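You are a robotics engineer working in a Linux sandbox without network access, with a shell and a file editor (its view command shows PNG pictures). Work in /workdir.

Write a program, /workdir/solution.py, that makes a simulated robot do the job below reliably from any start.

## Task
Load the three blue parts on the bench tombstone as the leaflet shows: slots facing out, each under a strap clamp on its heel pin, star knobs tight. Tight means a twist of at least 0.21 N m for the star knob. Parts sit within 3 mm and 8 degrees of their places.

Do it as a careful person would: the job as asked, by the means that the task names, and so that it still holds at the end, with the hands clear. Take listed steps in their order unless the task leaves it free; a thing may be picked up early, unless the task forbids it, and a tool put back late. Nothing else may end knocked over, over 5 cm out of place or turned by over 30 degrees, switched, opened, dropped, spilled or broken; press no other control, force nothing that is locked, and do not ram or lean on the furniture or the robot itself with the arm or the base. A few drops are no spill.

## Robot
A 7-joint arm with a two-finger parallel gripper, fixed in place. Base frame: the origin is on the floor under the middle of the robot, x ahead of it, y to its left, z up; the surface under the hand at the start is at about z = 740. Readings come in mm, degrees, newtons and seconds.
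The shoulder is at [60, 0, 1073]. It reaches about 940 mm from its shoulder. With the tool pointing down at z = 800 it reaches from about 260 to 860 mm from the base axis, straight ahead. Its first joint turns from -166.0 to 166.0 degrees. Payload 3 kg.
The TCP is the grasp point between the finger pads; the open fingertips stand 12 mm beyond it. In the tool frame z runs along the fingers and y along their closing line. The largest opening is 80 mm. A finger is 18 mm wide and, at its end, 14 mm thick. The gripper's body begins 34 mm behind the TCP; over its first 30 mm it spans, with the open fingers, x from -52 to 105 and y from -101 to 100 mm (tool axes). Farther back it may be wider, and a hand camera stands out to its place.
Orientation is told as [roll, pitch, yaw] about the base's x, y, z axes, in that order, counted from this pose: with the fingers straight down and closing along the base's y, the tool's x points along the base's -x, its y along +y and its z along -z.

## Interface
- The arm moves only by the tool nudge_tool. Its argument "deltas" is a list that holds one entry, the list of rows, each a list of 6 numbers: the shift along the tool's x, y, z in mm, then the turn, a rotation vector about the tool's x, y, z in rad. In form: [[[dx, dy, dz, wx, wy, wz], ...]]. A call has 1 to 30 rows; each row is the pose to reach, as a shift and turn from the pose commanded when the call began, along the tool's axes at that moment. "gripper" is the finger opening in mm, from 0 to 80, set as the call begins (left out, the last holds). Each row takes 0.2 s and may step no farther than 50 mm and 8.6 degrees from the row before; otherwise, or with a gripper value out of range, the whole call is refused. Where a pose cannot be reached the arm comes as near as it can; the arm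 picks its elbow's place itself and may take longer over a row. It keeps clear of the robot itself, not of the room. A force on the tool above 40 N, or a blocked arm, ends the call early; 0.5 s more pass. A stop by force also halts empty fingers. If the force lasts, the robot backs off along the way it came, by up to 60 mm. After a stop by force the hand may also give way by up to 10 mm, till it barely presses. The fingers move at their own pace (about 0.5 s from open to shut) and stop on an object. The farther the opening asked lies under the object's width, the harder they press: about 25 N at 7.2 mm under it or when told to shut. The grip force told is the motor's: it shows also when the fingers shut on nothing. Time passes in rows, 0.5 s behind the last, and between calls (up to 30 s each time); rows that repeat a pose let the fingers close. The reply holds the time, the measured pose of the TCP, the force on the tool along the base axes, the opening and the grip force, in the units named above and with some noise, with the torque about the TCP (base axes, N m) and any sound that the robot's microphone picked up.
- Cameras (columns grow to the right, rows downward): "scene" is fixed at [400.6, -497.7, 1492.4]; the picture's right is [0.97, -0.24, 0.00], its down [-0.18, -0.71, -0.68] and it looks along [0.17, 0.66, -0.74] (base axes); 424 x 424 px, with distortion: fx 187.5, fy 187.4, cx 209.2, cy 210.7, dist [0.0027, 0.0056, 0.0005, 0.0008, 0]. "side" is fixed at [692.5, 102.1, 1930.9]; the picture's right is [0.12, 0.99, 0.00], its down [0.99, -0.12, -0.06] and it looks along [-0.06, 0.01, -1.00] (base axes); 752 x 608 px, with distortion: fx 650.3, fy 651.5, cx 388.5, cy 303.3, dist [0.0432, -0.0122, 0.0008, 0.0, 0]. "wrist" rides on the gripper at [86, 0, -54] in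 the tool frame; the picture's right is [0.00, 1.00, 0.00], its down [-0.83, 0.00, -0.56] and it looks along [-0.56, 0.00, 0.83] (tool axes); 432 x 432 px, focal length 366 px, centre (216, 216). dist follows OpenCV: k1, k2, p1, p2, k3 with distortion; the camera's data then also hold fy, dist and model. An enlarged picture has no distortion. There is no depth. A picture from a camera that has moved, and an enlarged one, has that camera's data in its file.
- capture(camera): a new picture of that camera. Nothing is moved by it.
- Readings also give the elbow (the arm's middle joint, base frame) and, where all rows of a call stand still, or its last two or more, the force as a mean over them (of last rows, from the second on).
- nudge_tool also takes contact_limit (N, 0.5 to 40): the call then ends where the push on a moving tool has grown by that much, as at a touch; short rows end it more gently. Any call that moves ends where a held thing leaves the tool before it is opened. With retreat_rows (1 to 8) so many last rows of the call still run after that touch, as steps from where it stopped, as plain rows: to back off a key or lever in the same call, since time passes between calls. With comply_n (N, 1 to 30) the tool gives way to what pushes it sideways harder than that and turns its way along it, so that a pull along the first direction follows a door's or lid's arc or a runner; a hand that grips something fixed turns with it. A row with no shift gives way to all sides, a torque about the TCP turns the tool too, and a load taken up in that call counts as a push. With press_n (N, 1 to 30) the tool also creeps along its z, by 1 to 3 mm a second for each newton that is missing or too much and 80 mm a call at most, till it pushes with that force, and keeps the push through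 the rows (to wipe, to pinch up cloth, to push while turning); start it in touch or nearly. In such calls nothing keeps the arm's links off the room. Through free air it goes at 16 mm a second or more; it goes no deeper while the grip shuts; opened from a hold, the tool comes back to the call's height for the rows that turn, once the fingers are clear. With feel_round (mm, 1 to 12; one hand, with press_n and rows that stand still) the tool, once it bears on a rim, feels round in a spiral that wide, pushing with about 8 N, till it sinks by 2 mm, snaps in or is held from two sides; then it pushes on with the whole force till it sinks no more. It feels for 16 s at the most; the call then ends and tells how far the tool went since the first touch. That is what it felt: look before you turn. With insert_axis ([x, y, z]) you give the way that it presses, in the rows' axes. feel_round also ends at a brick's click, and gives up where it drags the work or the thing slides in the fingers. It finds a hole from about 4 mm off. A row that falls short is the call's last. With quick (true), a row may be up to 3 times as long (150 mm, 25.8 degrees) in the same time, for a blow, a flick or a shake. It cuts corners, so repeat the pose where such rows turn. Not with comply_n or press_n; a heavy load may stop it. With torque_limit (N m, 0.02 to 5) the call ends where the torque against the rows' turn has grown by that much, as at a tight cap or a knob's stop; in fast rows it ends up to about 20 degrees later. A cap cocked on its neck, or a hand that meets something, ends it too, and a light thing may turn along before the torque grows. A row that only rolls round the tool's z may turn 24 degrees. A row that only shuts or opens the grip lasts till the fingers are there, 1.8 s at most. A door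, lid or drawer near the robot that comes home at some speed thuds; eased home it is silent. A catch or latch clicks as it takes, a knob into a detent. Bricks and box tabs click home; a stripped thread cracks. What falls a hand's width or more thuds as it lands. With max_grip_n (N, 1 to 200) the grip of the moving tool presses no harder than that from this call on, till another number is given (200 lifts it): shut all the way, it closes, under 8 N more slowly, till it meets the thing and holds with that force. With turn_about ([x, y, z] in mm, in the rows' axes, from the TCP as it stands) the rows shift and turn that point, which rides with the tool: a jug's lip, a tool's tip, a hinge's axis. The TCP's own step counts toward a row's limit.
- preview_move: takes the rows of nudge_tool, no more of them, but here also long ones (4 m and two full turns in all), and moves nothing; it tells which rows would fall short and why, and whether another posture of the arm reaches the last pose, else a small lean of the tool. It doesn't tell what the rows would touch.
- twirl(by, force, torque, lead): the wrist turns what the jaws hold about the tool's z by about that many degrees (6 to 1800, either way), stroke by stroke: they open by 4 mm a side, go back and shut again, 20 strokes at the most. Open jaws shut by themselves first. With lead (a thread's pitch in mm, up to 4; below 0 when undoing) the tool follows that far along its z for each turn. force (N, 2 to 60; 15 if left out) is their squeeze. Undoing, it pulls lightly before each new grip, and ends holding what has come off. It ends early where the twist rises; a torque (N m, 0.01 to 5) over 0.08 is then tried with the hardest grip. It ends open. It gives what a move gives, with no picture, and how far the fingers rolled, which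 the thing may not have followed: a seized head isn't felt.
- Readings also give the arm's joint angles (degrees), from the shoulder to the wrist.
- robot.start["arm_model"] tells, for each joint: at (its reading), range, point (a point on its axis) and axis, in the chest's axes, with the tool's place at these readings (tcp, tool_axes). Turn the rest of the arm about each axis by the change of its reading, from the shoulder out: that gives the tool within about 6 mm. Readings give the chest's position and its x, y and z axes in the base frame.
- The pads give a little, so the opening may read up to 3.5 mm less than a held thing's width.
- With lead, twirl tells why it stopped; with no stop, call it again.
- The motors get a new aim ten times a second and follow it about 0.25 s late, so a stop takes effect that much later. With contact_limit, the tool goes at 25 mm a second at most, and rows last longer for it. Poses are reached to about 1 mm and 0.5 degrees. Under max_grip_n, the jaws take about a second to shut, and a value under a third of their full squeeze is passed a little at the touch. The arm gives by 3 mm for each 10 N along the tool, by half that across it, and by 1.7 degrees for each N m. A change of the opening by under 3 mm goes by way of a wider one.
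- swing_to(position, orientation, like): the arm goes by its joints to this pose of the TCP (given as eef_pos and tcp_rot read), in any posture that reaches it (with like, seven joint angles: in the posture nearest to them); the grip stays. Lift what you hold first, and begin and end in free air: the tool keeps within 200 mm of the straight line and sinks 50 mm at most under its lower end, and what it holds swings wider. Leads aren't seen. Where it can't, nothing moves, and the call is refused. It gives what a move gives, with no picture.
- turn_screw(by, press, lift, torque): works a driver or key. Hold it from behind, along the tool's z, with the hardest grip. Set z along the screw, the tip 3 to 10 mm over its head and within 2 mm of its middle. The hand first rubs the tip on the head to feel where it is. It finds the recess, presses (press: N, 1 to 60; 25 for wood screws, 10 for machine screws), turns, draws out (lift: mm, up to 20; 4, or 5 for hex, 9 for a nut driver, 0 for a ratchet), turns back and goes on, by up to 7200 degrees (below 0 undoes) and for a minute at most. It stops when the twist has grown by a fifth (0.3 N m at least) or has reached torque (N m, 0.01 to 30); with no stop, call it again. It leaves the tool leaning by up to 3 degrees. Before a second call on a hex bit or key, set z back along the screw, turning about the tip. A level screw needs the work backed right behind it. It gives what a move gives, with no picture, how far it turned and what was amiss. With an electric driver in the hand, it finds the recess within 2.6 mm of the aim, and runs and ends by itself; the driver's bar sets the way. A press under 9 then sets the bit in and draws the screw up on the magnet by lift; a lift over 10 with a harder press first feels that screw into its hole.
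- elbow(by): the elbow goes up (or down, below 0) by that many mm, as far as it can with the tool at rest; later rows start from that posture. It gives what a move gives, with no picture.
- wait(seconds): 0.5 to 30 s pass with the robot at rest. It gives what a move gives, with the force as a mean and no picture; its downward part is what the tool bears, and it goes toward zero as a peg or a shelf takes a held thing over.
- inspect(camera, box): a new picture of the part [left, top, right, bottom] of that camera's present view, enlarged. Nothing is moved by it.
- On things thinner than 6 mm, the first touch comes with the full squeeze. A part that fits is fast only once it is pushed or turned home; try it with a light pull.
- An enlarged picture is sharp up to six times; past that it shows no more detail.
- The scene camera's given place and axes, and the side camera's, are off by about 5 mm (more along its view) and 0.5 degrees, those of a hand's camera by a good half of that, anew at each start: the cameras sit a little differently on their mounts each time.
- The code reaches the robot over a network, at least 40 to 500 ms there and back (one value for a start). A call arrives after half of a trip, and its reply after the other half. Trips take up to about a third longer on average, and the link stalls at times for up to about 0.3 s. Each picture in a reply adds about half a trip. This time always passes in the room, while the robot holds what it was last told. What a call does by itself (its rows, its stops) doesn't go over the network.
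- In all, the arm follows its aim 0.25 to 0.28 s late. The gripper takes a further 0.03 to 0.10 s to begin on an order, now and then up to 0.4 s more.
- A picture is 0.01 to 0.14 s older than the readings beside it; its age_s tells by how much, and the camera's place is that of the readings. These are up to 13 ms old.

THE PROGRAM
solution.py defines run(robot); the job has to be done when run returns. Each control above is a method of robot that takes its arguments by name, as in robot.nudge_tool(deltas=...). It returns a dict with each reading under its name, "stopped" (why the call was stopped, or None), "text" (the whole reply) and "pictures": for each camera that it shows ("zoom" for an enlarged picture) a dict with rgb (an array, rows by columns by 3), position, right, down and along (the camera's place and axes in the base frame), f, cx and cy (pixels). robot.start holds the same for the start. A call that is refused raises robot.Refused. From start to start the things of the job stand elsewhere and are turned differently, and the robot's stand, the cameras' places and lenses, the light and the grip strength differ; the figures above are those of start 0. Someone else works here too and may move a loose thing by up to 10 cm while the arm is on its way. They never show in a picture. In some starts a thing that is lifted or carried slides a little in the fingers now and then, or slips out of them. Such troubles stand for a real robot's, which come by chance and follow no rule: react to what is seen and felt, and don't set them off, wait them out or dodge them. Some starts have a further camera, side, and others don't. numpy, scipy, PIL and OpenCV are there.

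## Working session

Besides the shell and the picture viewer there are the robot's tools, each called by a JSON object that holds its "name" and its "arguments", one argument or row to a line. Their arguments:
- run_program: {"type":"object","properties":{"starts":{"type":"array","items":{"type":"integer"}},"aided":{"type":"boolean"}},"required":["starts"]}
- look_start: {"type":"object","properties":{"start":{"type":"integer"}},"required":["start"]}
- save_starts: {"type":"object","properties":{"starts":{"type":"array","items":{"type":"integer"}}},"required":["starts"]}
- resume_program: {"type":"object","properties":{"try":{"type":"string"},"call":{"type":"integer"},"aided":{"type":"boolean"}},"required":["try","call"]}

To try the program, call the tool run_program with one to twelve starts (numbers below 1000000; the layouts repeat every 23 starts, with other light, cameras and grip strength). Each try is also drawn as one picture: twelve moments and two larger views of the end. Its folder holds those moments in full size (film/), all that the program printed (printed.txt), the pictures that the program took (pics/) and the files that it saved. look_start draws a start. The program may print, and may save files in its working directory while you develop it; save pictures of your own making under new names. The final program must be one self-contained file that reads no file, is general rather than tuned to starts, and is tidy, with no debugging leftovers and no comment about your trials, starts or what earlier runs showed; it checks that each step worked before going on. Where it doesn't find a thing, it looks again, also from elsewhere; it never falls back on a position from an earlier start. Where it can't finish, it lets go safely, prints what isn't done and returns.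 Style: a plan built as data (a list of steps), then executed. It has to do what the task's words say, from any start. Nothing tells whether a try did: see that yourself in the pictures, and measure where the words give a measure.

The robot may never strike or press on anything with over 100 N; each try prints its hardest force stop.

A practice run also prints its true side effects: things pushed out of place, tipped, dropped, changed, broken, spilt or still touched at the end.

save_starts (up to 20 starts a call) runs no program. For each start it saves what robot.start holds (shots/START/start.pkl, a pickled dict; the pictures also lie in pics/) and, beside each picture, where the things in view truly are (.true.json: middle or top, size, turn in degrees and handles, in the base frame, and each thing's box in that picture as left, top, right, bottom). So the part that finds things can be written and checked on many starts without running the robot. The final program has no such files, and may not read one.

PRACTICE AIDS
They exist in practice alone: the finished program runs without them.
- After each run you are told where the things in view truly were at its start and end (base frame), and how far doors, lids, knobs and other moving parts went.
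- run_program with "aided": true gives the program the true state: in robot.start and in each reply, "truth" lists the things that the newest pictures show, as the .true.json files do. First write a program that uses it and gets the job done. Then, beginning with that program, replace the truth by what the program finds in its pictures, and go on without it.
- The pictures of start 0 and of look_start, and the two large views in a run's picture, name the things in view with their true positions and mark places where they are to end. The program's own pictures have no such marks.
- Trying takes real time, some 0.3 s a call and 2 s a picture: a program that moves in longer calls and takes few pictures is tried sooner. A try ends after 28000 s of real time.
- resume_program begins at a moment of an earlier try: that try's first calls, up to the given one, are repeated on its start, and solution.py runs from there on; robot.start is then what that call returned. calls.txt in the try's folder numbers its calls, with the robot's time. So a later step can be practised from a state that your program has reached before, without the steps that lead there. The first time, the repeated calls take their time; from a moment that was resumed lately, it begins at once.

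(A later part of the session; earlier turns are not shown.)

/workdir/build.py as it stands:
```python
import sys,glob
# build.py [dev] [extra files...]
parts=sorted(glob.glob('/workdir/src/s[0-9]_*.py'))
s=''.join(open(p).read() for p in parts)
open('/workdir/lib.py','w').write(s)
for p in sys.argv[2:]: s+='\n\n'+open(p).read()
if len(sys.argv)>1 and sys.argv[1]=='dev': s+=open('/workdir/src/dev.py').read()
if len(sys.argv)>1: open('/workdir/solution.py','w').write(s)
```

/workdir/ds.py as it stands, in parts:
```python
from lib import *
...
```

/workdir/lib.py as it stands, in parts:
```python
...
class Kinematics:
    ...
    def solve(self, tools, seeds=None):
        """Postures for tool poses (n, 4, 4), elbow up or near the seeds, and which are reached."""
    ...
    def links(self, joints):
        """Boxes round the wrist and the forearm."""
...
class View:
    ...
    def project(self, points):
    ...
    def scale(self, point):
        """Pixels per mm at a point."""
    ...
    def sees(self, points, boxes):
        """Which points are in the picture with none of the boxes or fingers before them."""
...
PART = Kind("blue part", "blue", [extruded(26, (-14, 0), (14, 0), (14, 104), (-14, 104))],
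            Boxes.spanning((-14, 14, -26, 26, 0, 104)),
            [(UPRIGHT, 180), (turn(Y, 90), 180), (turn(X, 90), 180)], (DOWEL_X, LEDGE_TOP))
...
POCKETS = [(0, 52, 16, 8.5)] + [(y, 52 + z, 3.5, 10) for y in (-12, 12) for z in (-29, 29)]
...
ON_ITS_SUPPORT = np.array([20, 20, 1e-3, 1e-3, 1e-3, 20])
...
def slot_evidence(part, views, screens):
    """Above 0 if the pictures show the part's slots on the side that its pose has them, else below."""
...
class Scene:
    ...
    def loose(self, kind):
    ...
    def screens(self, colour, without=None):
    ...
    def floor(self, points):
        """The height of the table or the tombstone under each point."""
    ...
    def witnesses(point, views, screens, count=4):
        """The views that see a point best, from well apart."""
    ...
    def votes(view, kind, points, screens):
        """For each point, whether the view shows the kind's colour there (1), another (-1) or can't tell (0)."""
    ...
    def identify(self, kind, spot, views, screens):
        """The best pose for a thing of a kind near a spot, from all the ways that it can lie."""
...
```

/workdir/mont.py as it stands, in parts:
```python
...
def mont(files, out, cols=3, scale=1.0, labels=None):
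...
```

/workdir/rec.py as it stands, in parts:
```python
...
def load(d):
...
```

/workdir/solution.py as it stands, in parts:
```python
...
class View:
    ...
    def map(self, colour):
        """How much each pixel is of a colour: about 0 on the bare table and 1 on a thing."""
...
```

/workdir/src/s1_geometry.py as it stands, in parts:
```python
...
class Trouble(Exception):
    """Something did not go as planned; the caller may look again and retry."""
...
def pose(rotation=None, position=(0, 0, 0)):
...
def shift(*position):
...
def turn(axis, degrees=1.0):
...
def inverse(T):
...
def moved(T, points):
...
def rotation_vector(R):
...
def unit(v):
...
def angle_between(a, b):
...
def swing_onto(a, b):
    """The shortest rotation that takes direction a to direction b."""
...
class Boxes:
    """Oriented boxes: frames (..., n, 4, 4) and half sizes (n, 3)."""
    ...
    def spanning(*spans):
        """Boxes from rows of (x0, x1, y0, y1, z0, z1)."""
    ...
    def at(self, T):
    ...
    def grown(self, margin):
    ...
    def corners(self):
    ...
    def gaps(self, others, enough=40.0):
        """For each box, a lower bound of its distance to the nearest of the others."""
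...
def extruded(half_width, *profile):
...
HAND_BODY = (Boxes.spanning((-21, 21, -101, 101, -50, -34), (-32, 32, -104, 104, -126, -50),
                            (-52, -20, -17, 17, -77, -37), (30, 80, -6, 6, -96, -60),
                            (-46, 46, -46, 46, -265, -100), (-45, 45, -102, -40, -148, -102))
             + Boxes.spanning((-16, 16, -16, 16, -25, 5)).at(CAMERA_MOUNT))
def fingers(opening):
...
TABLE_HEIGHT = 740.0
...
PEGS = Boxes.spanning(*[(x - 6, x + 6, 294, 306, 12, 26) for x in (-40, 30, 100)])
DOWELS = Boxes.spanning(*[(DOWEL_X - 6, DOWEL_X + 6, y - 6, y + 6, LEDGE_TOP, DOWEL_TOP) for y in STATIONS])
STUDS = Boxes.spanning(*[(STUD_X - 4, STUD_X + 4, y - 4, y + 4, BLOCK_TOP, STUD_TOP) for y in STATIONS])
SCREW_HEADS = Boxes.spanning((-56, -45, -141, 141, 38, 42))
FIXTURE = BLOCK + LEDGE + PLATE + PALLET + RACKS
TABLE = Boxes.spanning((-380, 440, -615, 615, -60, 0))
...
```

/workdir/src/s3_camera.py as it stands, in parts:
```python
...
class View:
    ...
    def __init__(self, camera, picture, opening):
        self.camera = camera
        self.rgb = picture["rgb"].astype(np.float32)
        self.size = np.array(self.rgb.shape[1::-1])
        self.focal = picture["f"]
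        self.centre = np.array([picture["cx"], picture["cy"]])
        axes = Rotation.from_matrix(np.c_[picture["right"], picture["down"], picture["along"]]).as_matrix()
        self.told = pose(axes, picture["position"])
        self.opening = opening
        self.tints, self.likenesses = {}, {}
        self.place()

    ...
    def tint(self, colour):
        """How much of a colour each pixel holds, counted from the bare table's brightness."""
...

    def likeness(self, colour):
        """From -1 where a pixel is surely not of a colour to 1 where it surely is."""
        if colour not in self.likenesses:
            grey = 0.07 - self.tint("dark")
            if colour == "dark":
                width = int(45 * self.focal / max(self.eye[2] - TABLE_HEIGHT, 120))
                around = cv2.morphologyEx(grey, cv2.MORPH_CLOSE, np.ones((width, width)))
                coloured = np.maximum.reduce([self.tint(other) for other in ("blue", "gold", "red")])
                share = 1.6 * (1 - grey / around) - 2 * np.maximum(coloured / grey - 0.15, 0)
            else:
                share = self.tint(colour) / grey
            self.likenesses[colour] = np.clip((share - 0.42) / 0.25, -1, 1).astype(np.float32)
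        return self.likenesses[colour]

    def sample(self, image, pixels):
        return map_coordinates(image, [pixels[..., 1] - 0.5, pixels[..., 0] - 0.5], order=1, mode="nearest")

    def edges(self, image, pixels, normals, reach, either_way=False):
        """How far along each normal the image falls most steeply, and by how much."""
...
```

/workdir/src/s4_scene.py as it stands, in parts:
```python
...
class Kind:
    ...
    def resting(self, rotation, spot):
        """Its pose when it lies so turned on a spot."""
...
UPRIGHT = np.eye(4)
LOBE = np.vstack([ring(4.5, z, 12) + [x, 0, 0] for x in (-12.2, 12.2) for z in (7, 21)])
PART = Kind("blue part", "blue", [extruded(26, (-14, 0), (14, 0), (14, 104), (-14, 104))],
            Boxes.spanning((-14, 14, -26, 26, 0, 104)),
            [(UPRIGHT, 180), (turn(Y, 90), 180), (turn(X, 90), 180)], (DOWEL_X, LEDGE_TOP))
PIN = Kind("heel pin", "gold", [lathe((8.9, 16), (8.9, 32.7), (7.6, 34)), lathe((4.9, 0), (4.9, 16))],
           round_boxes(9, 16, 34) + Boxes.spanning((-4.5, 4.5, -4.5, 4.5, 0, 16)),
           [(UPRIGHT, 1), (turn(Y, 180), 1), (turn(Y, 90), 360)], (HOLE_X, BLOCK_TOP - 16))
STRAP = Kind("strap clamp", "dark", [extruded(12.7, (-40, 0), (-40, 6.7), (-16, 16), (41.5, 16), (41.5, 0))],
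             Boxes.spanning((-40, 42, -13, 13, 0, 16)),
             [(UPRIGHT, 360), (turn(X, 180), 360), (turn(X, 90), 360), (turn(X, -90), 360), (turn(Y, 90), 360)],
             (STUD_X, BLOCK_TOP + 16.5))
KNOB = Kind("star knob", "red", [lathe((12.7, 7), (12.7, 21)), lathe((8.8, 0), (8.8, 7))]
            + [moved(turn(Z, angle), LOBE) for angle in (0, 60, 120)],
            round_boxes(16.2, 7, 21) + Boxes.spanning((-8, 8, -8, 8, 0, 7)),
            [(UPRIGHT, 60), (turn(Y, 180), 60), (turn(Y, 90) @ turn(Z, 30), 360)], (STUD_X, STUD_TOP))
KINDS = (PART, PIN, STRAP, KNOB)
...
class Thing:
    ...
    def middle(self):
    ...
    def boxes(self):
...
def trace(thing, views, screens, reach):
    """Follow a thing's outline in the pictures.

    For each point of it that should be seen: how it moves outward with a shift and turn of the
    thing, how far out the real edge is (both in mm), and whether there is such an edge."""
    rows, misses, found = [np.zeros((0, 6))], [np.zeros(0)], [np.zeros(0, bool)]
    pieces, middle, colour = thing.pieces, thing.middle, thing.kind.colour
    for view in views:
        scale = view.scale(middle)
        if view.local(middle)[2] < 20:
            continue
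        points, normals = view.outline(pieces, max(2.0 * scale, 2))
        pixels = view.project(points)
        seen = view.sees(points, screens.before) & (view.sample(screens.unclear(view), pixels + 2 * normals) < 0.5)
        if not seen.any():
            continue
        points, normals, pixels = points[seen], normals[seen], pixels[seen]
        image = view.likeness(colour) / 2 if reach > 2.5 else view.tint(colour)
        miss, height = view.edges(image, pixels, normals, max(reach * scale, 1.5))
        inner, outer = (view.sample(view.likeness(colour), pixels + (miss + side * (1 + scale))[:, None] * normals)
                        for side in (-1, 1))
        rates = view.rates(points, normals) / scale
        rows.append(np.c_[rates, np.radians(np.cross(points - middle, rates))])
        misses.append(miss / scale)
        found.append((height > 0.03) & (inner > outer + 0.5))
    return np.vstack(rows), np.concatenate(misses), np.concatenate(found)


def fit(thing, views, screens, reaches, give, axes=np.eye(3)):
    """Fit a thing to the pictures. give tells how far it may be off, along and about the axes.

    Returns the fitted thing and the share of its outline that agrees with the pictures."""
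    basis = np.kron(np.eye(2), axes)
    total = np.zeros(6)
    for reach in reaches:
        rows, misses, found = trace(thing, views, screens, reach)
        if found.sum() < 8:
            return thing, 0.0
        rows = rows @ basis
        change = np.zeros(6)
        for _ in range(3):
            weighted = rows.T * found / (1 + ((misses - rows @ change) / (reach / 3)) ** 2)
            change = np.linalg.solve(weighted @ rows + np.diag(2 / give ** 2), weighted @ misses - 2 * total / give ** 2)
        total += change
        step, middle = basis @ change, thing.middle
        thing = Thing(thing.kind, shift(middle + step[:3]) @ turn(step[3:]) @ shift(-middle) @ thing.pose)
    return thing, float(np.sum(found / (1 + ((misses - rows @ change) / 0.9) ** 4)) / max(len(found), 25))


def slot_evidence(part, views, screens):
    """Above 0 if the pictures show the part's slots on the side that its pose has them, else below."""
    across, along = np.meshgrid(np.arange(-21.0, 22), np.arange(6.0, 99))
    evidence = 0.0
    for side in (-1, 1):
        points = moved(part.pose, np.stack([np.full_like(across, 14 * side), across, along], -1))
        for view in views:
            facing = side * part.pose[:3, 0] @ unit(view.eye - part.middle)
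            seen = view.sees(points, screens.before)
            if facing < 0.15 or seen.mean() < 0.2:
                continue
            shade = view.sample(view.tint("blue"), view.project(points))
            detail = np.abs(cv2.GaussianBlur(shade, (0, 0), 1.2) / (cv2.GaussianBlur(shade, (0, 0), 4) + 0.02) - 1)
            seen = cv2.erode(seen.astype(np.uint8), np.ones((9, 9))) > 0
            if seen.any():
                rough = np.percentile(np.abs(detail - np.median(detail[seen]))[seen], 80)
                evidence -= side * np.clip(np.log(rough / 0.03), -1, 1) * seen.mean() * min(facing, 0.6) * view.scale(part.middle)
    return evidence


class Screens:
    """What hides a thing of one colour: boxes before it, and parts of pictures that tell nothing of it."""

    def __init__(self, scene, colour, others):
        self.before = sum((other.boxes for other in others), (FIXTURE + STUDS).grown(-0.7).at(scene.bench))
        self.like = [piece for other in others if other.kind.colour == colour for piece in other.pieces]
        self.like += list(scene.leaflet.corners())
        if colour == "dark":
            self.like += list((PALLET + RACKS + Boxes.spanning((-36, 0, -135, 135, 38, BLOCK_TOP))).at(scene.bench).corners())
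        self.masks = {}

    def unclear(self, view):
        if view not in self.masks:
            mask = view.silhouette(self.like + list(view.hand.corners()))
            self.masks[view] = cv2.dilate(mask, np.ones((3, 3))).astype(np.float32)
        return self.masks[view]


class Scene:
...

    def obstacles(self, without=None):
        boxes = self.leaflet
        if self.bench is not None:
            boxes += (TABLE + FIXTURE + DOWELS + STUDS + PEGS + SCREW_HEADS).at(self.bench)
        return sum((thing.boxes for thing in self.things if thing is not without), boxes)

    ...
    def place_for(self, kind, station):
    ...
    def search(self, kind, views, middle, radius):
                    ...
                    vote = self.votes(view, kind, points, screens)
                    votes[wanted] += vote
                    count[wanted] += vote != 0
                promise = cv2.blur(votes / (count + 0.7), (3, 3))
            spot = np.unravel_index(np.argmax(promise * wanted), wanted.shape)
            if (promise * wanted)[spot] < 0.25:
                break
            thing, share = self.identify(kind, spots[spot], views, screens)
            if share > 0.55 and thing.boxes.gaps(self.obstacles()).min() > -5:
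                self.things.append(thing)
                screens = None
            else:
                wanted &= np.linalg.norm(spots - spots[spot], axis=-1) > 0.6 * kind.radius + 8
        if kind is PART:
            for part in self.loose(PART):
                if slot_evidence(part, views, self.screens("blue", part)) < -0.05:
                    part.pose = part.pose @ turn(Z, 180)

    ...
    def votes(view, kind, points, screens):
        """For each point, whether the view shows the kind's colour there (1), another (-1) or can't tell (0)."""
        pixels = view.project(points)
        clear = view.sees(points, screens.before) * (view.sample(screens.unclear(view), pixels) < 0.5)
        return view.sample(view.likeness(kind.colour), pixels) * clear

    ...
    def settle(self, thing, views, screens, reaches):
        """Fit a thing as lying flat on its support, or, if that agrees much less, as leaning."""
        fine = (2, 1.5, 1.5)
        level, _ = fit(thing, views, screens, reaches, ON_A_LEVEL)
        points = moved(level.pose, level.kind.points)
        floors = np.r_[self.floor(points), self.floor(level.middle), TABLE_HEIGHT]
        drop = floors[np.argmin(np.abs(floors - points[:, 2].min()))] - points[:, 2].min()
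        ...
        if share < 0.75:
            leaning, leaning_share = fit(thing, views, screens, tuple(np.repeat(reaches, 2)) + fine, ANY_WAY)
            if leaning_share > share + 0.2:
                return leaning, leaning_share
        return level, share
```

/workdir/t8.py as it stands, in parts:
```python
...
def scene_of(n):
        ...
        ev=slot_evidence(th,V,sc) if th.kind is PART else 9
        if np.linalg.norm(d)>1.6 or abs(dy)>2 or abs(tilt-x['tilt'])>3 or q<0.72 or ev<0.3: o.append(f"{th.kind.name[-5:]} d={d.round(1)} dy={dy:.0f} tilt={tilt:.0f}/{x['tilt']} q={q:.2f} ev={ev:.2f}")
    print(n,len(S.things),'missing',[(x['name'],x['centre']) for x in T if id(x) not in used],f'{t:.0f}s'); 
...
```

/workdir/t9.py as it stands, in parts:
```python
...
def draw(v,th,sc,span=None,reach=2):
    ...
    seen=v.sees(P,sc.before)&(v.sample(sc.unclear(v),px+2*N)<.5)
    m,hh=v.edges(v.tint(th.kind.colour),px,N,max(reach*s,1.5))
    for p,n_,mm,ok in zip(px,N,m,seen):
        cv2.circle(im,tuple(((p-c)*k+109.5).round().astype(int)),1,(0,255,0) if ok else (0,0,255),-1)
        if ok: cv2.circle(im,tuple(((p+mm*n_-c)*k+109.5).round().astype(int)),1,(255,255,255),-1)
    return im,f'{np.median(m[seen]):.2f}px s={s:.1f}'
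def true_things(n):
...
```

View /workdir/v/a.png

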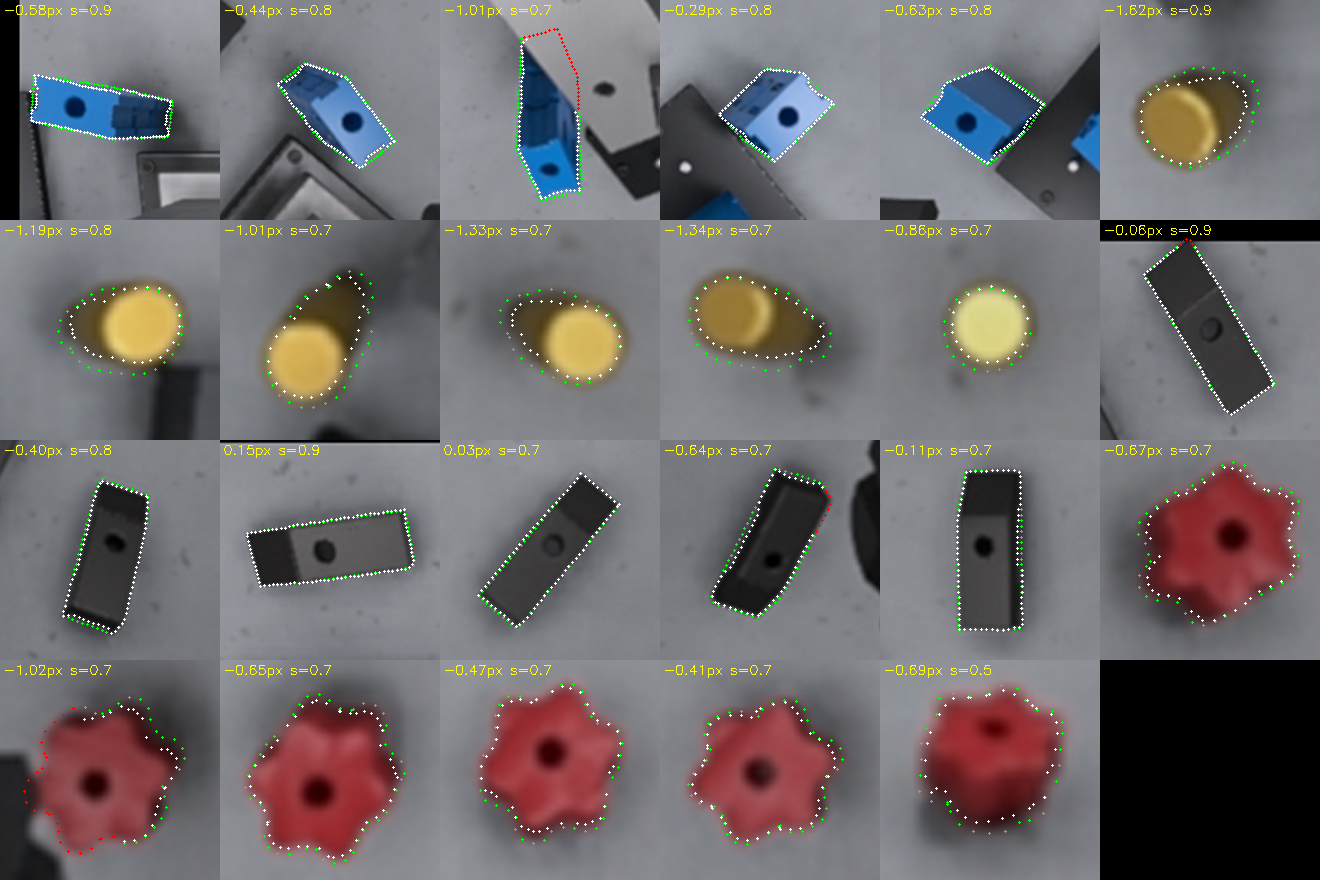

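```bash
cd /workdir && python3 - <<'EOF'
s=open('src/s3_camera.py').read()
old=s[s.index("    def likeness(self"):s.index("    def sample(self")]
new='''    def purity(self, colour):
        """About 1 where a pixel is of a colour, in light or in shade, and 0 where it isn't."""
        if colour not in self.purities:
            grey = 0.07 - self.tint("dark")
            if colour == "dark":
                width = int(45 * self.focal / max(self.eye[2] - TABLE_HEIGHT, 120))
                around = cv2.morphologyEx(grey, cv2.MORPH_CLOSE, np.ones((width, width)))
                coloured = np.maximum.reduce([self.tint(other) for other in ("blue", "gold", "red")])
                self.purities[colour] = 1.6 * (1 - grey / around) - 2 * np.maximum(coloured / grey - 0.15, 0)
            else:
                self.purities[colour] = self.tint(colour) / grey
        return self.purities[colour]

    def border(self, colour, pixels, normals, reach):
        """How far along each normal a patch of a colour ends, and whether it does end there."""
        purity = self.purity(colour)
        miss, height = self.edges(self.tint(colour) if colour == "dark" else np.clip(purity, 0, 1.1), pixels, normals, reach)
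        sides = pixels + (miss + np.array([[-2.5], [2.5]]))[..., None] * normals
        inner, outer = self.sample(purity, sides)
        if colour != "dark":
            # Blur lets the brighter side of an edge spill over the darker one.
            miss += 0.6 * np.diff(np.log(self.sample(0.07 - self.tint("dark"), sides)), axis=0)[0]
        return miss, (height > 0.03) & (inner > np.maximum(outer, 0) + 0.25)

'''
s=s.replace(old,new).replace("likenesses","purities")
open('src/s3_camera.py','w').write(s)
s=open('src/s4_scene.py').read()
old=s[s.index("        image = view.likeness"):s.index("def fit(")]
new='''        miss, edge = view.border(colour, pixels, normals, max(reach * scale, 2))
        rates = view.rates(points, normals) / scale
        columns.append(np.c_[rates, np.radians(np.cross(points - middle, rates)), miss / scale, edge,
                             np.full(len(miss), 0.5 + 0.7 / scale)])
    columns = np.vstack(columns)
    return columns[:, :6], *columns[:, 6:].T


'''
s=s.replace(old,new).replace("    rows, misses, found = [np.zeros((0, 6))], [np.zeros(0)], [np.zeros(0, bool)]\n","    columns = [np.zeros((0, 9))]\n")
s=s.replace('''how far out the real edge is (both in mm), and whether there is such an edge."""''','''how far out the real edge is, whether there is one, and how exact that is (mm)."""''')
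s=s.replace("rows, misses, found = trace(","rows, misses, found, slack = trace(")
s=s.replace("weighted = rows.T * found / (1 + ((misses - rows @ change) / (reach / 3)) ** 2)","weighted = rows.T * found / (slack ** 2 + (3 * slack * (misses - rows @ change) / reach) ** 2)")
s=s.replace("/ 0.9) ** 4))","/ slack) ** 4))")
s=s.replace("return view.sample(view.likeness(kind.colour), pixels) * clear","return np.clip((view.sample(view.purity(kind.colour), pixels) - 0.42) / 0.25, -1, 1) * clear")
open('src/s4_scene.py','w').write(s)
s=open('t9.py').read()
s=s.replace("m,hh=v.edges(v.tint(th.kind.colour),px,N,max(reach*s,1.5))","m,hh=v.border(th.kind.colour,px,N,max(reach*s,2))").replace("if ok: cv2","if ok and h_: cv2").replace("for p,n_,mm,ok in zip(px,N,m,seen)","for p,n_,mm,ok,h_ in zip(px,N,m,seen,hh)")
open('t9.py','w').write(s)
EOF
python3 build.py; python3 t9.py 0; python3 t8.py 0 2 6
```

```text
0 12 missing [] 22s
      part d=[-0.9  1.   0. ] dy=-0 tilt=0/0 q=0.67 ev=0.28
      part d=[0.3 0.9 0. ] dy=1 tilt=0/0 q=0.66 ev=0.19
      part d=[0.  0.1 0. ] dy=-2 tilt=0/0 q=0.74 ev=0.21
     l pin d=[0.1 0.1 0. ] dy=0 tilt=0/0 q=0.65 ev=9.00
     l pin d=[ 0.4 -0.2 -0. ] dy=0 tilt=0/0 q=0.66 ev=9.00
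      knob d=[-0.4  0.   7.1] dy=0 tilt=173/0 q=0.82 ev=9.00
      knob d=[-0.   0.2  6.3] dy=0 tilt=177/0 q=0.81 ev=9.00
2 12 missing [] 24s
      part d=[ 1.1 -1.3  0. ] dy=-0 tilt=0/0 q=0.63 ev=1.16
      part d=[-1.   0.8  0. ] dy=2 tilt=0/0 q=0.64 ev=1.00
      part d=[-0.9  1.1  0. ] dy=177 tilt=0/0 q=0.59 ev=0.07
     l pin d=[0.2 0.7 0. ] dy=0 tilt=0/0 q=0.64 ev=9.00
     l pin d=[ 0.3  0.1 -0. ] dy=0 tilt=0/0 q=0.60 ev=9.00
      knob d=[0.1 0.3 6. ] dy=0 tilt=177/0 q=0.85 ev=9.00
6 12 missing [] 20s
      part d=[ 1.  -0.1  0. ] dy=-1 tilt=0/0 q=0.63 ev=0.35
```

```bash
cd /workdir && python3 - <<'EOF'
s=open('src/s4_scene.py').read()
s=s.replace('''[extruded(26, (-14, 0), (14, 0), (14, 104), (-14, 104))],
            Boxes''','''list(Boxes.spanning((-14, 14, -23.5, 23.5, 0, 104), (-14, -9, -26, 26, 0, 104),
                                                   (9, 14, -26, 26, 0, 104)).corners()),
            Boxes''')
s=s.replace('''            if leaning_share > share + 0.2:
                return leaning, leaning_share
''','''            propped = leaning.boxes.gaps(self.obstacles(thing)).min() < 3
            if propped and leaning_share - 0.12 > share:
                return leaning, leaning_share - 0.12
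''')
open('src/s4_scene.py','w').write(s)
s=open('t8.py').read()
s=s.replace("np.linalg.norm(d)>1.6 or abs(dy)>2 or abs(tilt-x['tilt'])>3 or q<0.72 or ev<0.3","np.linalg.norm(d)>2.2 or abs(dy)>3 or abs(tilt-x['tilt'])>3 or q<0.6")
open('t8.py','w').write(s)
EOF
python3 build.py; export OMP_NUM_THREADS=1 OPENBLAS_NUM_THREADS=1; (python3 t8.py $(seq 0 11) > v/o1.txt 2>&1 &  python3 t8.py $(seq 12 22) > v/o2.txt 2>&1; wait); cat v/o1.txt v/o2.txt
```

```text
0 12 missing [] 22s
1 12 missing [] 20s
2 12 missing [] 23s
      part d=[-0.4 -0.   2.5] dy=-0 tilt=1/0 q=0.84 ev=1.14
      part d=[-0.5  0.8  0. ] dy=178 tilt=0/0 q=0.69 ev=0.06
     l pin d=[-1.1 -3.3 -0.3] dy=0 tilt=14/0 q=0.76 ev=9.00
3 12 missing [] 21s
4 12 missing [] 22s
     l pin d=[-0.4 -0.1 -0. ] dy=0 tilt=0/0 q=0.58 ev=9.00
5 11 missing [('star knob', [407.0, -170.0, 750.0])] 21s
6 12 missing [] 20s
7 11 missing [('blue part', [680.0, 261.0, 804.0])] 19s
8 12 missing [] 23s
9 12 missing [] 21s
10 12 missing [] 26s
11 12 missing [] 20s
12 12 missing [] 21s
      part d=[-0.2  0.1  1.9] dy=-180 tilt=0/0 q=0.83 ev=0.87
13 12 missing [] 22s
      part d=[-0.2 -0.6  0. ] dy=180 tilt=0/0 q=0.90 ev=0.08
14 12 missing [] 21s
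15 12 missing [] 21s
      part d=[-0.6  0.1 -0. ] dy=-179 tilt=0/0 q=0.87 ev=-0.04
16 12 missing [] 21s
     l pin d=[ 0.4 -2.6  0. ] dy=0 tilt=11/0 q=0.83 ev=9.00
17 12 missing [] 25s
18 12 missing [] 21s
19 12 missing [] 22s
20 12 missing [] 23s
      part d=[-0.   0.2  0. ] dy=179 tilt=0/0 q=0.82 ev=-0.03
21 12 missing [] 24s
      part d=[ 0.1  0.3 -1. ] dy=0 tilt=111/69 q=0.88 ev=1.46
22 12 missing [] 23s
```

```bash
cd /workdir && cat > t10.py <<'EOF'
from t9 import *
ims=[];labs=[]
for n,c in ((5,[407,-170,750]),(7,[680,261,804]),(12,[811,-281,804])):
    arm,S,V=scene_of(n); T=true_things(n); th=min(T,key=lambda t:np.linalg.norm(t.middle-c))
    sc=S.screens(th.kind.colour); W=S.witnesses(th.middle,V,sc)
    spot=th.middle*[1,1,0]; spot[2]=S.floor(spot)
    r,q=S.identify(th.kind,spot,V,sc)
    print(n,len(W),q,r and (r.middle-c).round(1),r and r.boxes.gaps(S.obstacles()).min(),[S.votes(v,th.kind,spot[None]+12*Z,sc)[0].round(1) for v in V], r and slot_evidence(r,V,sc))
    for v in W:
        im,l=draw(v,th,sc); ims.append(im); labs.append(l)
mont(ims,'v/a.png',6,1.0,labs)
EOF
python3 t10.py
```

```text
5 1 0.0 None None [np.float32(-0.0), np.float32(-0.0), np.float32(-0.0), np.float32(-0.0), np.float32(-0.0), np.float32(-0.0), np.float32(-0.0), np.float32(0.0), np.float32(-0.0), np.float32(0.0), np.float32(1.0), np.float32(1.0), np.float32(-0.0)] None
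7 3 0.7146331099635332 [-1.4 -0.9 -0. ] -14.629201275448544 [np.float32(0.0), np.float32(-0.0), np.float32(0.0), np.float32(1.0), np.float32(-0.0), np.float32(1.0), np.float32(-0.0), np.float32(-0.0), np.float32(-0.0), np.float32(-0.0), np.float32(-0.0), np.float32(0.0), np.float32(1.0)] 0.22775136493004547
12 2 0.7390712158101617 [-0.4  1.4  0. ] -0.5279081927600444 [np.float32(-0.0), np.float32(-0.0), np.float32(1.0), np.float32(1.0), np.float32(-0.0), np.float32(1.0), np.float32(1.0), np.float32(-0.0), np.float32(-0.0), np.float32(-0.0), np.float32(-0.0), np.float32(-0.0), np.float32(-0.0)] 0.3138671838131716
```

View /workdir/v/a.png

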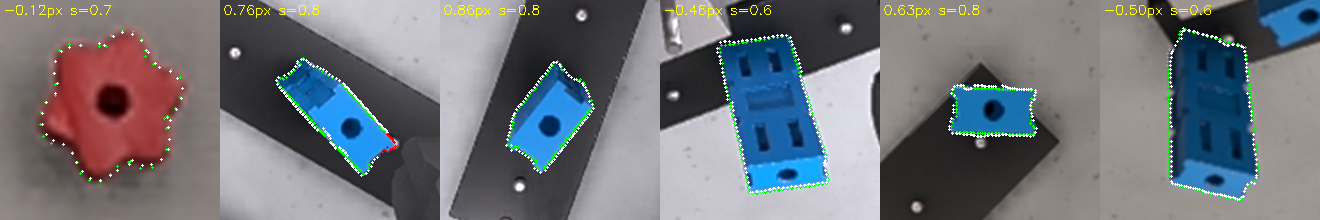

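```bash
cd /workdir && cat > t11.py <<'EOF'
from t9 import *
across, along = np.meshgrid(np.arange(-22.0, 23), np.arange(4.0, 101))
pock=np.zeros(across.shape,bool)
for y,z,w,h in POCKETS: pock|=(np.abs(across-y)<w)&(np.abs(along-z)<h)
rows=[];ims={1:[],-1:[]}
for n in range(23):
    arm,S,V=scene_of(n); S.things=true_things(n)
    for th in S.loose(PART):
        sc=S.screens('blue',th)
        th=fit(th,S.witnesses(th.middle,V,sc),sc,(2,1.5),ON_ITS_SUPPORT)[0]
        for side in(-1,1):
            P=moved(th.pose,np.stack([np.full_like(across,14*side),across,along],-1))
            for v in V:
                facing=side*th.pose[:3,0]@unit(v.eye-th.middle); seen=v.sees(P,sc.before.grown(3))
                if facing<0.15 or seen.mean()<0.3: continue
                sh=np.log(v.sample(0.07-v.tint('dark'),v.project(P)))
                g=cv2.GaussianBlur(sh,(0,0),1)
                detail=np.abs(g-cv2.GaussianBlur(sh,(0,0),3.5))
                seen&=v.sample(v.purity('blue'),v.project(P))>0.5
                s2=cv2.erode(seen.astype(np.uint8),np.ones((7,7)))>0
                if (s2&pock).sum()<100: continue
                rows.append((side,facing,v.scale(th.middle),np.median(detail[s2&pock]),np.percentile(detail[s2&pock],30),np.median(detail[s2&~pock]),(s2&pock).sum()/pock.sum()))
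                ims[side].append((rows[-1][3],np.dstack([(np.exp(sh-np.median(sh))*120*seen).clip(0,255).astype(np.uint8)]*3)))
R=np.array(rows)
for side in(-1,1):
  for lo,hi in((.15,.3),(.3,1)):
    r=R[(R[:,0]==side)&(R[:,1]>lo)&(R[:,1]<=hi)]; print(side,lo,len(r),[np.percentile(r[:,k],[0,5,50,95,100]).round(3) for k in(3,4)])
a=sorted(ims[-1],key=lambda x:x[0]); b=sorted(ims[1],key=lambda x:-x[0])
L=a[:12]+a[-4:]+b[:12]+b[-4:]
mont([x[1] for x in L],'v/a.png',16,2,[f'{x[0]:.3f}' for x in L])
EOF
python3 t11.py
```

```text
-1 0.15 44 [array([0.02 , 0.027, 0.039, 0.066, 0.085]), array([0.009, 0.012, 0.02 , 0.032, 0.04 ])]
-1 0.3 62 [array([0.025, 0.032, 0.053, 0.124, 0.193]), array([0.008, 0.015, 0.025, 0.069, 0.151])]
1 0.15 46 [array([0.001, 0.001, 0.002, 0.008, 0.011]), array([0.001, 0.001, 0.001, 0.005, 0.006])]
1 0.3 82 [array([0.002, 0.002, 0.003, 0.006, 0.022]), array([0.001, 0.001, 0.002, 0.003, 0.015])]
```

View /workdir/v/a.png

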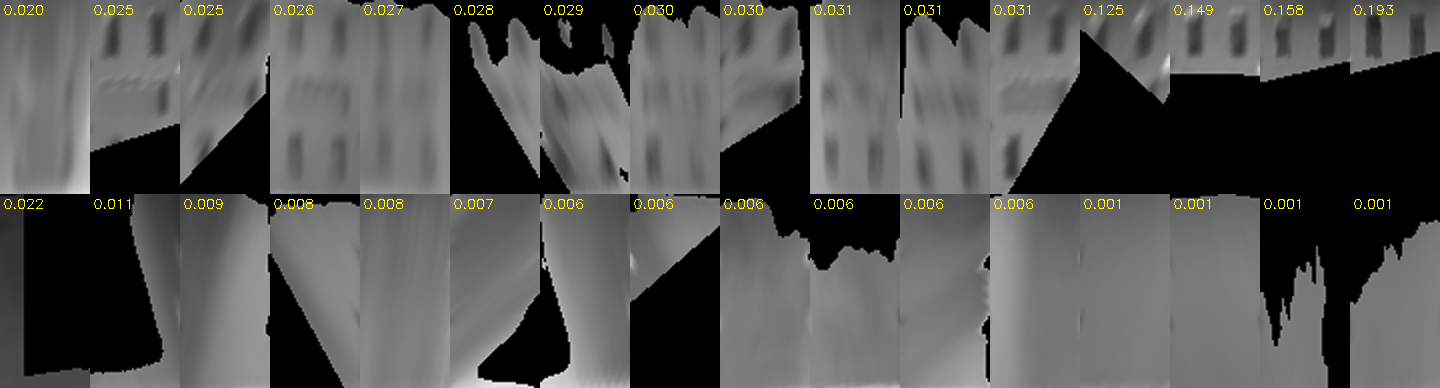

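```bash
cd /workdir && python3 - <<'EOF'
s=open('src/s4_scene.py').read()
old=s[s.index("def slot_evidence"):s.index("class Screens")]
new='''def slot_evidence(part, views, screens):
    """Above 0 if the pictures show the part's slots on the side that its pose has them, else below."""
    across, along = np.meshgrid(np.arange(-22.0, 23), np.arange(4.0, 101))
    pockets = np.any([(np.abs(across - y) < width) & (np.abs(along - z) < height) for y, z, width, height in POCKETS], 0)
    evidence = 0.0
    for side in (-1, 1):
        points = moved(part.pose, np.stack([np.full_like(across, 14 * side), across, along], -1))
        for view in views:
            facing = side * part.pose[:3, 0] @ unit(view.eye - part.middle)
            pixels = view.project(points)
            seen = view.sees(points, screens.before.grown(3)) & (view.sample(view.purity("blue"), pixels) > 0.5)
            seen = pockets & (cv2.erode(seen.astype(np.uint8), np.ones((7, 7))) > 0)
            if facing > 0.15 and seen.sum() > 100:
                shade = np.log(view.sample(view.brightness(), pixels))
                detail = np.abs(cv2.GaussianBlur(shade, (0, 0), 1) - cv2.GaussianBlur(shade, (0, 0), 3.5))
                slotted = np.clip(np.log(np.median(detail[seen]) / 0.015), -1, 1)
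                evidence -= side * slotted * seen.sum() / pockets.sum() * min(2 * facing, 1)
    return evidence


'''
s=s.replace(old,new)
s=s.replace("if share > 0.55 and thing.boxes.gaps(self.obstacles()).min() > -5:","if share > 0.55 and thing.boxes.gaps(screens.before + self.leaflet).min() > -5:")
s=s.replace("< -0.05:","< 0:")
open('src/s4_scene.py','w').write(s)
s=open('src/s3_camera.py').read()
s=s.replace('grey = 0.07 - self.tint("dark")','grey = self.brightness()').replace('self.sample(0.07 - self.tint("dark"), sides)','self.sample(self.brightness(), sides)')
s=s.replace('''    def purity(self''','''    def brightness(self):
        return 0.07 - self.tint("dark")

    def purity(self''')
open('src/s3_camera.py','w').write(s)
EOF
cat > src/s6_planner.py <<'EOF'


# ---------------------------------------------------------------- choosing grasps

@dataclass
class Grasps:
    """Tool poses in a thing's frame, with the thing's width between the fingers and a cost."""
    frames: np.ndarray
    widths: np.ndarray
    costs: np.ndarray

    def __getitem__(self, index):
        return Grasps(self.frames[index], self.widths[index], self.costs[index])

    @staticmethod
    def around(kind, *holds):
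        """From rows of (closing axis, width, points, how far the tool may stay back from them)."""
        rows = []
        for axis, width, points, backs in holds:
            first = np.cross(axis, X) if axis[0] == 0 else Y
            for closing in (axis, -axis):
                for lean in np.arange(0, 360, 7.5):
                    along = moved(turn(axis, lean), first)
                    rotation = np.c_[np.cross(closing, along), closing, along]
                    rows += [(pose(rotation, point - back * along), width, 0.06 * back + cost)
                             for *point, cost in points for back in backs]
        grasps = Grasps(*(np.array(column) for column in zip(*rows)))
        return grasps[HAND_BODY.at(grasps.frames).gaps(kind.boxes).min(1) > 4]


@dataclass
class Handling:
    """How a kind of thing can be held, and how it can be set down to be taken anew."""
    grasps: Grasps
    symmetries: np.ndarray
    stagings: list      # (way to lie, tilt that it may be let go with)


def handling_of(kind):
    spins = np.array([turn(Z, angle) for angle in range(0, 360, 10)])
    if kind is PART:
        points = [(0, 0, 52 + z, 0.15 * (abs(z) > 40)) for z in (-43, -34, -22, 0, 22, 34, 43)]
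        return Handling(Grasps.around(kind, (Y, 52, points, (0, 4)), (X, 28, points, (0, 10))),
                        np.array([UPRIGHT, shift(0, 0, 104) @ turn(X, 180)]),
                        [(UPRIGHT, 0), (turn(Y, 90), 0), (turn(Y, -90), 0), (turn(X, 90), 0)])
    if kind is PIN:
        return Handling(Grasps.around(kind, (Y, 17.8, [(0, 0, 25, 0)], (0, 4.5, 7, 9.5))), spins,
                        [(UPRIGHT, 0), (turn(Y, 90), 0), (turn(Y, 90), 25)])
    if kind is STRAP:
        flanks = [(x, 0, 8, 0) for x in (-10, 2, 16, 30)] + [(-24, 0, 6, 0.5)]
        return Handling(Grasps.around(kind, (Y, 26, flanks, (0, 6.5, 9.5)), (Z, 16, flanks[:4], (0, 4))), UPRIGHT[None],
                        [(UPRIGHT, 0), (UPRIGHT, 15), (UPRIGHT, -15), (turn(Y, 90), 0)])
    return Handling(Grasps.around(kind, (Y, 32, [(0, 0, 14, 0)], (0, 1.5, 4))), spins,
                    [(UPRIGHT, 0), (UPRIGHT, 22), (UPRIGHT, -22), (turn(Y, 90), 0)])


@dataclass
class Pick:
    thing: Thing
    grasp: Grasps       # one grasp, in the thing's frame
    tool: np.ndarray
    joints: np.ndarray
    opening: float
    cost: float


class Planner:
    """Finds grasps that suit both where a thing lies and where it is to go, if need be by way of a regrasp."""

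    # The hand may come askew to a thing that is hemmed in; shutting the fingers then turns it straight.
    APPROACHES = ([(UPRIGHT, 5.0, 0.0), (UPRIGHT, 2.5, 0.8)]
                  + [(turn(Z, angle), 6.0, 2.0 + abs(angle) / 10) for angle in (-15, 15, -30, 30)]
                  + [(turn(X, angle), 6.0, 2.0 + abs(angle) / 10) for angle in (-10, 10, -20, 20)])
    RELEASE_GAP = 4.0
    REGRASP_COST = 3.0
    NO_WAY_ON_COST = 20.0

    def __init__(self, kinematics, scene):
        self.kinematics, self.scene = kinematics, scene
        self.handling = {kind: handling_of(kind) for kind in KINDS}

    def rate(self, kind, poses, grasps, obstacles, gap, skew=UPRIGHT):
        """The cost of each grasp on a thing at each pose (infinite if it can't be), and the postures."""
        tools = poses[:, None] @ grasps.frames @ skew
        lean = angle_between(tools[..., :3, 2], -Z)
        lever = np.cross(moved(inverse(UPRIGHT), (poses @ np.r_[kind.middle, 1])[:, None, :3] - tools[..., :3, 3]), Z)
        costs = grasps.costs + (lean / 45) ** 2 + 0.02 * np.abs(np.sum(lever * tools[..., :3, 1], -1))
        costs[(lean > 75) | (np.abs(tools[..., 2, 1]) > 0.4)] = np.inf
        postures = np.zeros(costs.shape + (7,))
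        for width in np.unique(grasps.widths):
            hand = HAND_BODY.grown(2.5) + fingers(width + 2 * gap)
            chosen = np.isfinite(costs) & (grasps.widths == width)
            above = hand.at(tools[chosen]).corners()[..., 2].min((1, 2)) > TABLE_HEIGHT + 1
            costs[chosen] += np.where(above, 0, np.inf)
            chosen &= np.isfinite(costs)
            room = hand.at(tools[chosen]).gaps(obstacles, 8).min(1)
            costs[chosen] += np.where(room > 1, 0.03 * (8 - room) ** 2, np.inf)
        chosen = np.isfinite(costs)
        if chosen.any():
            joints, reached = self.kinematics.solve(tools[chosen])
            reached &= self.kinematics.solve(shift(50 * Z) @ tools[chosen], joints)[1]
            reached &= self.kinematics.links(joints).gaps(obstacles + TABLE.at(self.scene.bench)).min(1) > 10
            slack = np.minimum(joints - self.kinematics.low, self.kinematics.high - joints).min(1)
            costs[chosen] += np.where(reached, 0.05 * np.maximum(15 - slack, 0), np.inf)
            postures[chosen] = joints
        return costs, postures

    def rate_places(self, kind, station, grasps):
        """The poses of a thing at a station, and the costs and postures of each grasp there."""
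        poses = self.scene.place_for(kind, station) @ self.handling[kind].symmetries
        early = shift(3 * Z * (kind is PIN))
        costs, postures = self.rate(kind, early @ poses, grasps, self.scene.obstacles(table=False), self.RELEASE_GAP)
        if kind is KNOB:
            costs[:, angle_between(grasps.frames[:, :3, 2], -Z) > 5] = np.inf
        return poses, costs, postures

    def free_spot(self, without):
        """A place on the table with room all round, at an easy reach."""
        spots = moved(self.scene.bench, [(x, y, 0) for x in range(-300, 200, 20) for y in range(-520, 530, 20)])
        posts = Boxes(np.array([shift(spot + 20 * Z) for spot in spots]), np.zeros((len(spots), 3)))
        room = posts.gaps(self.scene.obstacles(without, table=False), 170)
        reach = np.linalg.norm((spots - self.kinematics.shoulder)[:, :2], axis=1)
        return spots[np.argmax(room - 0.4 * np.abs(reach - 520))]

    def rate_stagings(self, kind, station, grasps, without=None):
        """Poses to set a thing down in, and the cost of each grasp there with the way on to the station."""
        handling, spot = self.handling[kind], self.free_spot(without)
        obstacles = self.scene.obstacles(without, table=False)
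        if station is not None:
            last = self.rate_places(kind, station, handling.grasps)[1].min(0)
            fitting, last = handling.grasps[np.isfinite(last)], last[np.isfinite(last)]
        poses, onward = [], []
        for rest, tilt in handling.stagings:
            yaws = [turn(Z, yaw) for yaw in range(0, 360, 30)]
            poses += [kind.resting(yaw @ rest @ turn(Y, tilt), spot) for yaw in yaws]
            costs = np.full(len(yaws), self.NO_WAY_ON_COST)
            if station is not None and len(last):
                lying = np.array([kind.resting(yaw @ rest, spot) for yaw in yaws])
                costs = np.minimum(costs, (self.rate(kind, lying, fitting, obstacles, 5)[0] + last).min(1))
            onward.append(costs + self.REGRASP_COST + abs(tilt) / 10)
        poses = np.array(poses)
        costs, postures = self.rate(kind, poses, grasps, obstacles, self.RELEASE_GAP)
        return poses, costs + np.concatenate(onward)[:, None], postures

    def picks(self, thing, obstacles):
        """For each grasp, the best way to take a thing with it, or None."""
        handling = self.handling[thing.kind]
        poses = thing.pose @ handling.symmetries
        picks = [None] * len(handling.grasps.costs)
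        for skew, gap, extra in self.APPROACHES:
            if extra > 1 and any(pick and pick.cost < 2.5 for pick in picks):
                break
            costs, postures = self.rate(thing.kind, poses, handling.grasps, obstacles, gap, skew)
            for index in np.flatnonzero(np.isfinite(costs.min(0))):
                variant = np.argmin(costs[:, index])
                cost, grasp = costs[variant, index] + extra, handling.grasps[[index]]
                if picks[index] is None or cost < picks[index].cost:
                    grasp.frames = handling.symmetries[variant] @ grasp.frames
                    picks[index] = Pick(thing, grasp, thing.pose @ grasp.frames[0] @ skew, postures[variant, index],
                                        grasp.widths[0] + 2 * gap, cost)
        return picks

    def best_pick(self, thing, station):
        """The best way to take a thing to a station (or, with none, to a free spot), or None."""
        picks = self.picks(thing, self.scene.obstacles(thing, table=False))
        grasps = self.handling[thing.kind].grasps[[pick is not None for pick in picks]]
        picks = [pick for pick in picks if pick]
        if not picks:
            return None
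        costs = np.array([pick.cost for pick in picks])
        onward = np.full(len(picks), np.inf)
        if station is not None:
            onward = self.rate_places(thing.kind, station, grasps)[1].min(0)
        if (costs + onward).min() > costs.min() + self.REGRASP_COST + 1:
            onward = np.minimum(onward, self.rate_stagings(thing.kind, station, grasps, thing)[1].min(0))
        best = picks[np.argmin(costs + onward)]
        best.cost = (costs + onward).min()
        return best if np.isfinite(best.cost) else None

    def best_place(self, kind, station, grasp):
        """Where a held thing goes next: its pose, the posture, and whether that is the station."""
        options = []
        if station is not None:
            options.append((*self.rate_places(kind, station, grasp), True))
        if not options or options[0][1].min() > self.REGRASP_COST + 2:
            options.append((*self.rate_stagings(kind, station, grasp), False))
        poses, costs, postures, final = min(options, key=lambda option: option[1].min())
        if not np.isfinite(costs.min()):
            raise Trouble(f"no place to set the {kind.name} down as it is held")
        best = np.argmin(costs[:, 0])
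        return poses[best], postures[best, 0], final
EOF
python3 - <<'EOF'
s=open('/workdir/src/s4_scene.py').read()
s=s.replace('''    def obstacles(self, without=None):
        boxes = self.leaflet
        if self.bench is not None:
            boxes += (TABLE + FIXTURE + DOWELS + STUDS + PEGS + SCREW_HEADS).at(self.bench)
''','''    def obstacles(self, without=None, table=True):
        boxes = self.leaflet
        if self.bench is not None:
            boxes += (FIXTURE + DOWELS + STUDS + PEGS + SCREW_HEADS + (TABLE if table else Boxes())).at(self.bench)
''')
open('/workdir/src/s4_scene.py','w').write(s)
s=open('/workdir/src/s6_planner.py').read()
s=s.replace("np.cross(moved(inverse(UPRIGHT), (poses @ np.r_[kind.middle, 1])[:, None, :3] - tools[..., :3, 3]), Z)","np.cross((poses @ np.r_[kind.middle, 1])[:, None, :3] - tools[..., :3, 3], Z)")
open('/workdir/src/s6_planner.py','w').write(s)
EOF
python3 build.py; cat > t12.py <<'EOF'
from t9 import *
def full_scene(n):
    arm,S,V=scene_of(n); S.things=true_things(n)
    K={k.name:k for k in KINDS}
    S.things=[t for t in S.things]
    for name,T in pickle.load(open(f'v/things{n}.pkl','rb')):
        th=Thing(K[name],T)
        if all(np.linalg.norm(th.middle-o.middle)>12 for o in S.things):
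            if th.kind is PART and slot_evidence(th,V,S.screens('blue',th))<0: th.pose=th.pose@turn(Z,180)
            S.things.append(th)
    return arm,S
if __name__=='__main__':
  for n in map(int,sys.argv[1:]):
    arm,S=full_scene(n); P=Planner(arm.kinematics,S); t=time.time(); o=[]
    for kind in KINDS:
        for st in (0,90,-90):
            for att in range(4):
                picks=[p for p in (P.best_pick(th,st) for th in S.loose(kind)) if p]
                if not picks:
                    th=S.loose(kind)[0]; o.append(f'!!{kind.name[-5:]} {moved(inverse(S.bench),th.middle).round()} r={np.linalg.norm(th.middle[:2]-[60,0]):.0f}'); S.things.remove(th); S.things.append(Thing(kind,S.place_for(kind,st),st)); break
                p=min(picks,key=lambda p:p.cost); S.things.remove(p.thing)
                T,q,final=P.best_place(kind,st,p.grasp)
                l=lambda T:round(float(angle_between(T[:3,2],-Z)))
                sk=np.linalg.norm(rotation_vector(inverse(p.thing.pose@p.grasp.frames[0])@p.tool))
                if p.cost>2.5 or not final: o.append(f"{kind.name[-5:]}{'' if final else '>stage'} c={p.cost:.1f} lean {l(p.tool)}>{l(T@p.grasp.frames[0])}"+(f' skew{sk:.0f}' if sk>1 else '')+(f' tilt{angle_between(p.thing.pose[:3,2],Z):.0f}>{angle_between(T[:3,2],Z):.0f}'))
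                if not final and kind is PIN and 5<abs(angle_between(T[:3,2],Z)-90)<40: T=kind.resting(swing_onto(T[:3,2],T[:3,2]*[1,1,0])@pose(T[:3,:3]),moved(T,kind.middle)*[1,1,0]+740*Z)
                S.things.append(Thing(kind,T,st if final else None))
                if final: break
    print(n,f'{time.time()-t:.0f}s',' | '.join(o),flush=True)
EOF
export OMP_NUM_THREADS=1 OPENBLAS_NUM_THREADS=1; timeout 500 python3 t12.py 0 6
```

```text
0 24s  knob>stage c=3.7 lean 15>15 tilt0>0
6 30s  part>stage c=3.8 lean 0>0 tilt0>0 |  part>stage c=7.1 lean 30>30 tilt90>90 |  part>stage c=6.6 lean 30>60 tilt90>0 |  part>stage c=7.3 lean 30>30 tilt90>90 |  part>stage c=6.6 lean 30>30 tilt90>90 |  part>stage c=6.6 lean 30>30 tilt90>90 |  part>stage c=6.6 lean 30>30 tilt90>90
```

```bash
cd /workdir && cat > t13.py <<'EOF'
from t12 import *
arm,S=full_scene(6); P=Planner(arm.kinematics,S); S.things=[]
H=P.handling[PART]; print(len(H.grasps.costs))
poses,c,q=P.rate_places(PART,0,H.grasps); ok=np.isfinite(c[0])
seen=set()
for g,cc,w in zip(H.grasps.frames[ok],c[0][ok],H.grasps.widths[ok]):
    key=(w,round(np.degrees(np.arctan2(g[0,2],-g[2,2]))),int(g[1,1]>0))
    if key not in seen: seen.add(key); print(key,g[:3,3].round(),round(cc,1),end='; ')
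spot=P.free_spot(None); print('\nspot',spot)
for rest,t in H.stagings:
    L=np.array([PART.resting(turn(Z,y)@rest,spot) for y in range(0,360,30)])
    c2=P.rate(PART,L,H.grasps,S.obstacles(table=False),5)[0]
    print((c2+c.min(0)).min(1).round(1), sorted(set(angle_between((L[0]@H.grasps.frames)[np.isfinite(c2.min(0))][:,:3,2],-Z).round())))
EOF
python3 t13.py
```

```text
1324
(np.int64(52), 0, 1) [ 0.  0. 99.] 1.5; (np.int64(52), 38, 1) [-2.  0. 77.] 2.5; (np.int64(52), 30, 1) [-2.  0. 77.] 1.8; (np.int64(52), 22, 1) [-2.  0. 90.] 1.6; (np.int64(52), 15, 1) [-1.  0. 90.] 1.1; (np.int64(52), 8, 1) [ 0.  0. 95.] 0.9; (np.int64(52), 0, 0) [ 0.  0. 86.] 1.1; (np.int64(52), 38, 0) [-2.  0. 77.] 2.5; (np.int64(52), 30, 0) [-2.  0. 77.] 1.8; (np.int64(52), 22, 0) [-2.  0. 78.] 1.6; (np.int64(52), 15, 0) [-1.  0. 78.] 1.1; (np.int64(52), 8, 0) [ 0.  0. 86.] 0.8; 
spot [350.04557105 430.06141618 740.29162096]
[0.8 0.8 0.8 1.1 0.8 0.8 0.8 0.8 0.8 0.8 0.8 0.8] [np.float64(0.0), np.float64(7.0), np.float64(8.0), np.float64(15.0), np.float64(22.0), np.float64(23.0), np.float64(30.0), np.float64(37.0), np.float64(38.0), np.float64(45.0), np.float64(52.0), np.float64(60.0), np.float64(68.0), np.float64(75.0)]
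[inf inf inf inf inf inf inf inf inf inf inf inf] [np.float64(0.0), np.float64(7.0), np.float64(8.0), np.float64(15.0), np.float64(23.0), np.float64(30.0), np.float64(37.0), np.float64(38.0), np.float64(45.0)]
[inf inf inf inf inf inf inf inf inf inf inf inf] [np.float64(0.0), np.float64(7.0), np.float64(8.0), np.float64(15.0), np.float64(22.0), np.float64(23.0), np.float64(30.0), np.float64(37.0), np.float64(38.0), np.float64(45.0)]
[inf inf inf inf inf inf inf inf inf inf inf inf] [np.float64(0.0), np.float64(7.0), np.float64(8.0), np.float64(15.0), np.float64(22.0), np.float64(23.0), np.float64(30.0), np.float64(37.0), np.float64(38.0), np.float64(45.0), np.float64(52.0), np.float64(53.0), np.float64(60.0)]
```

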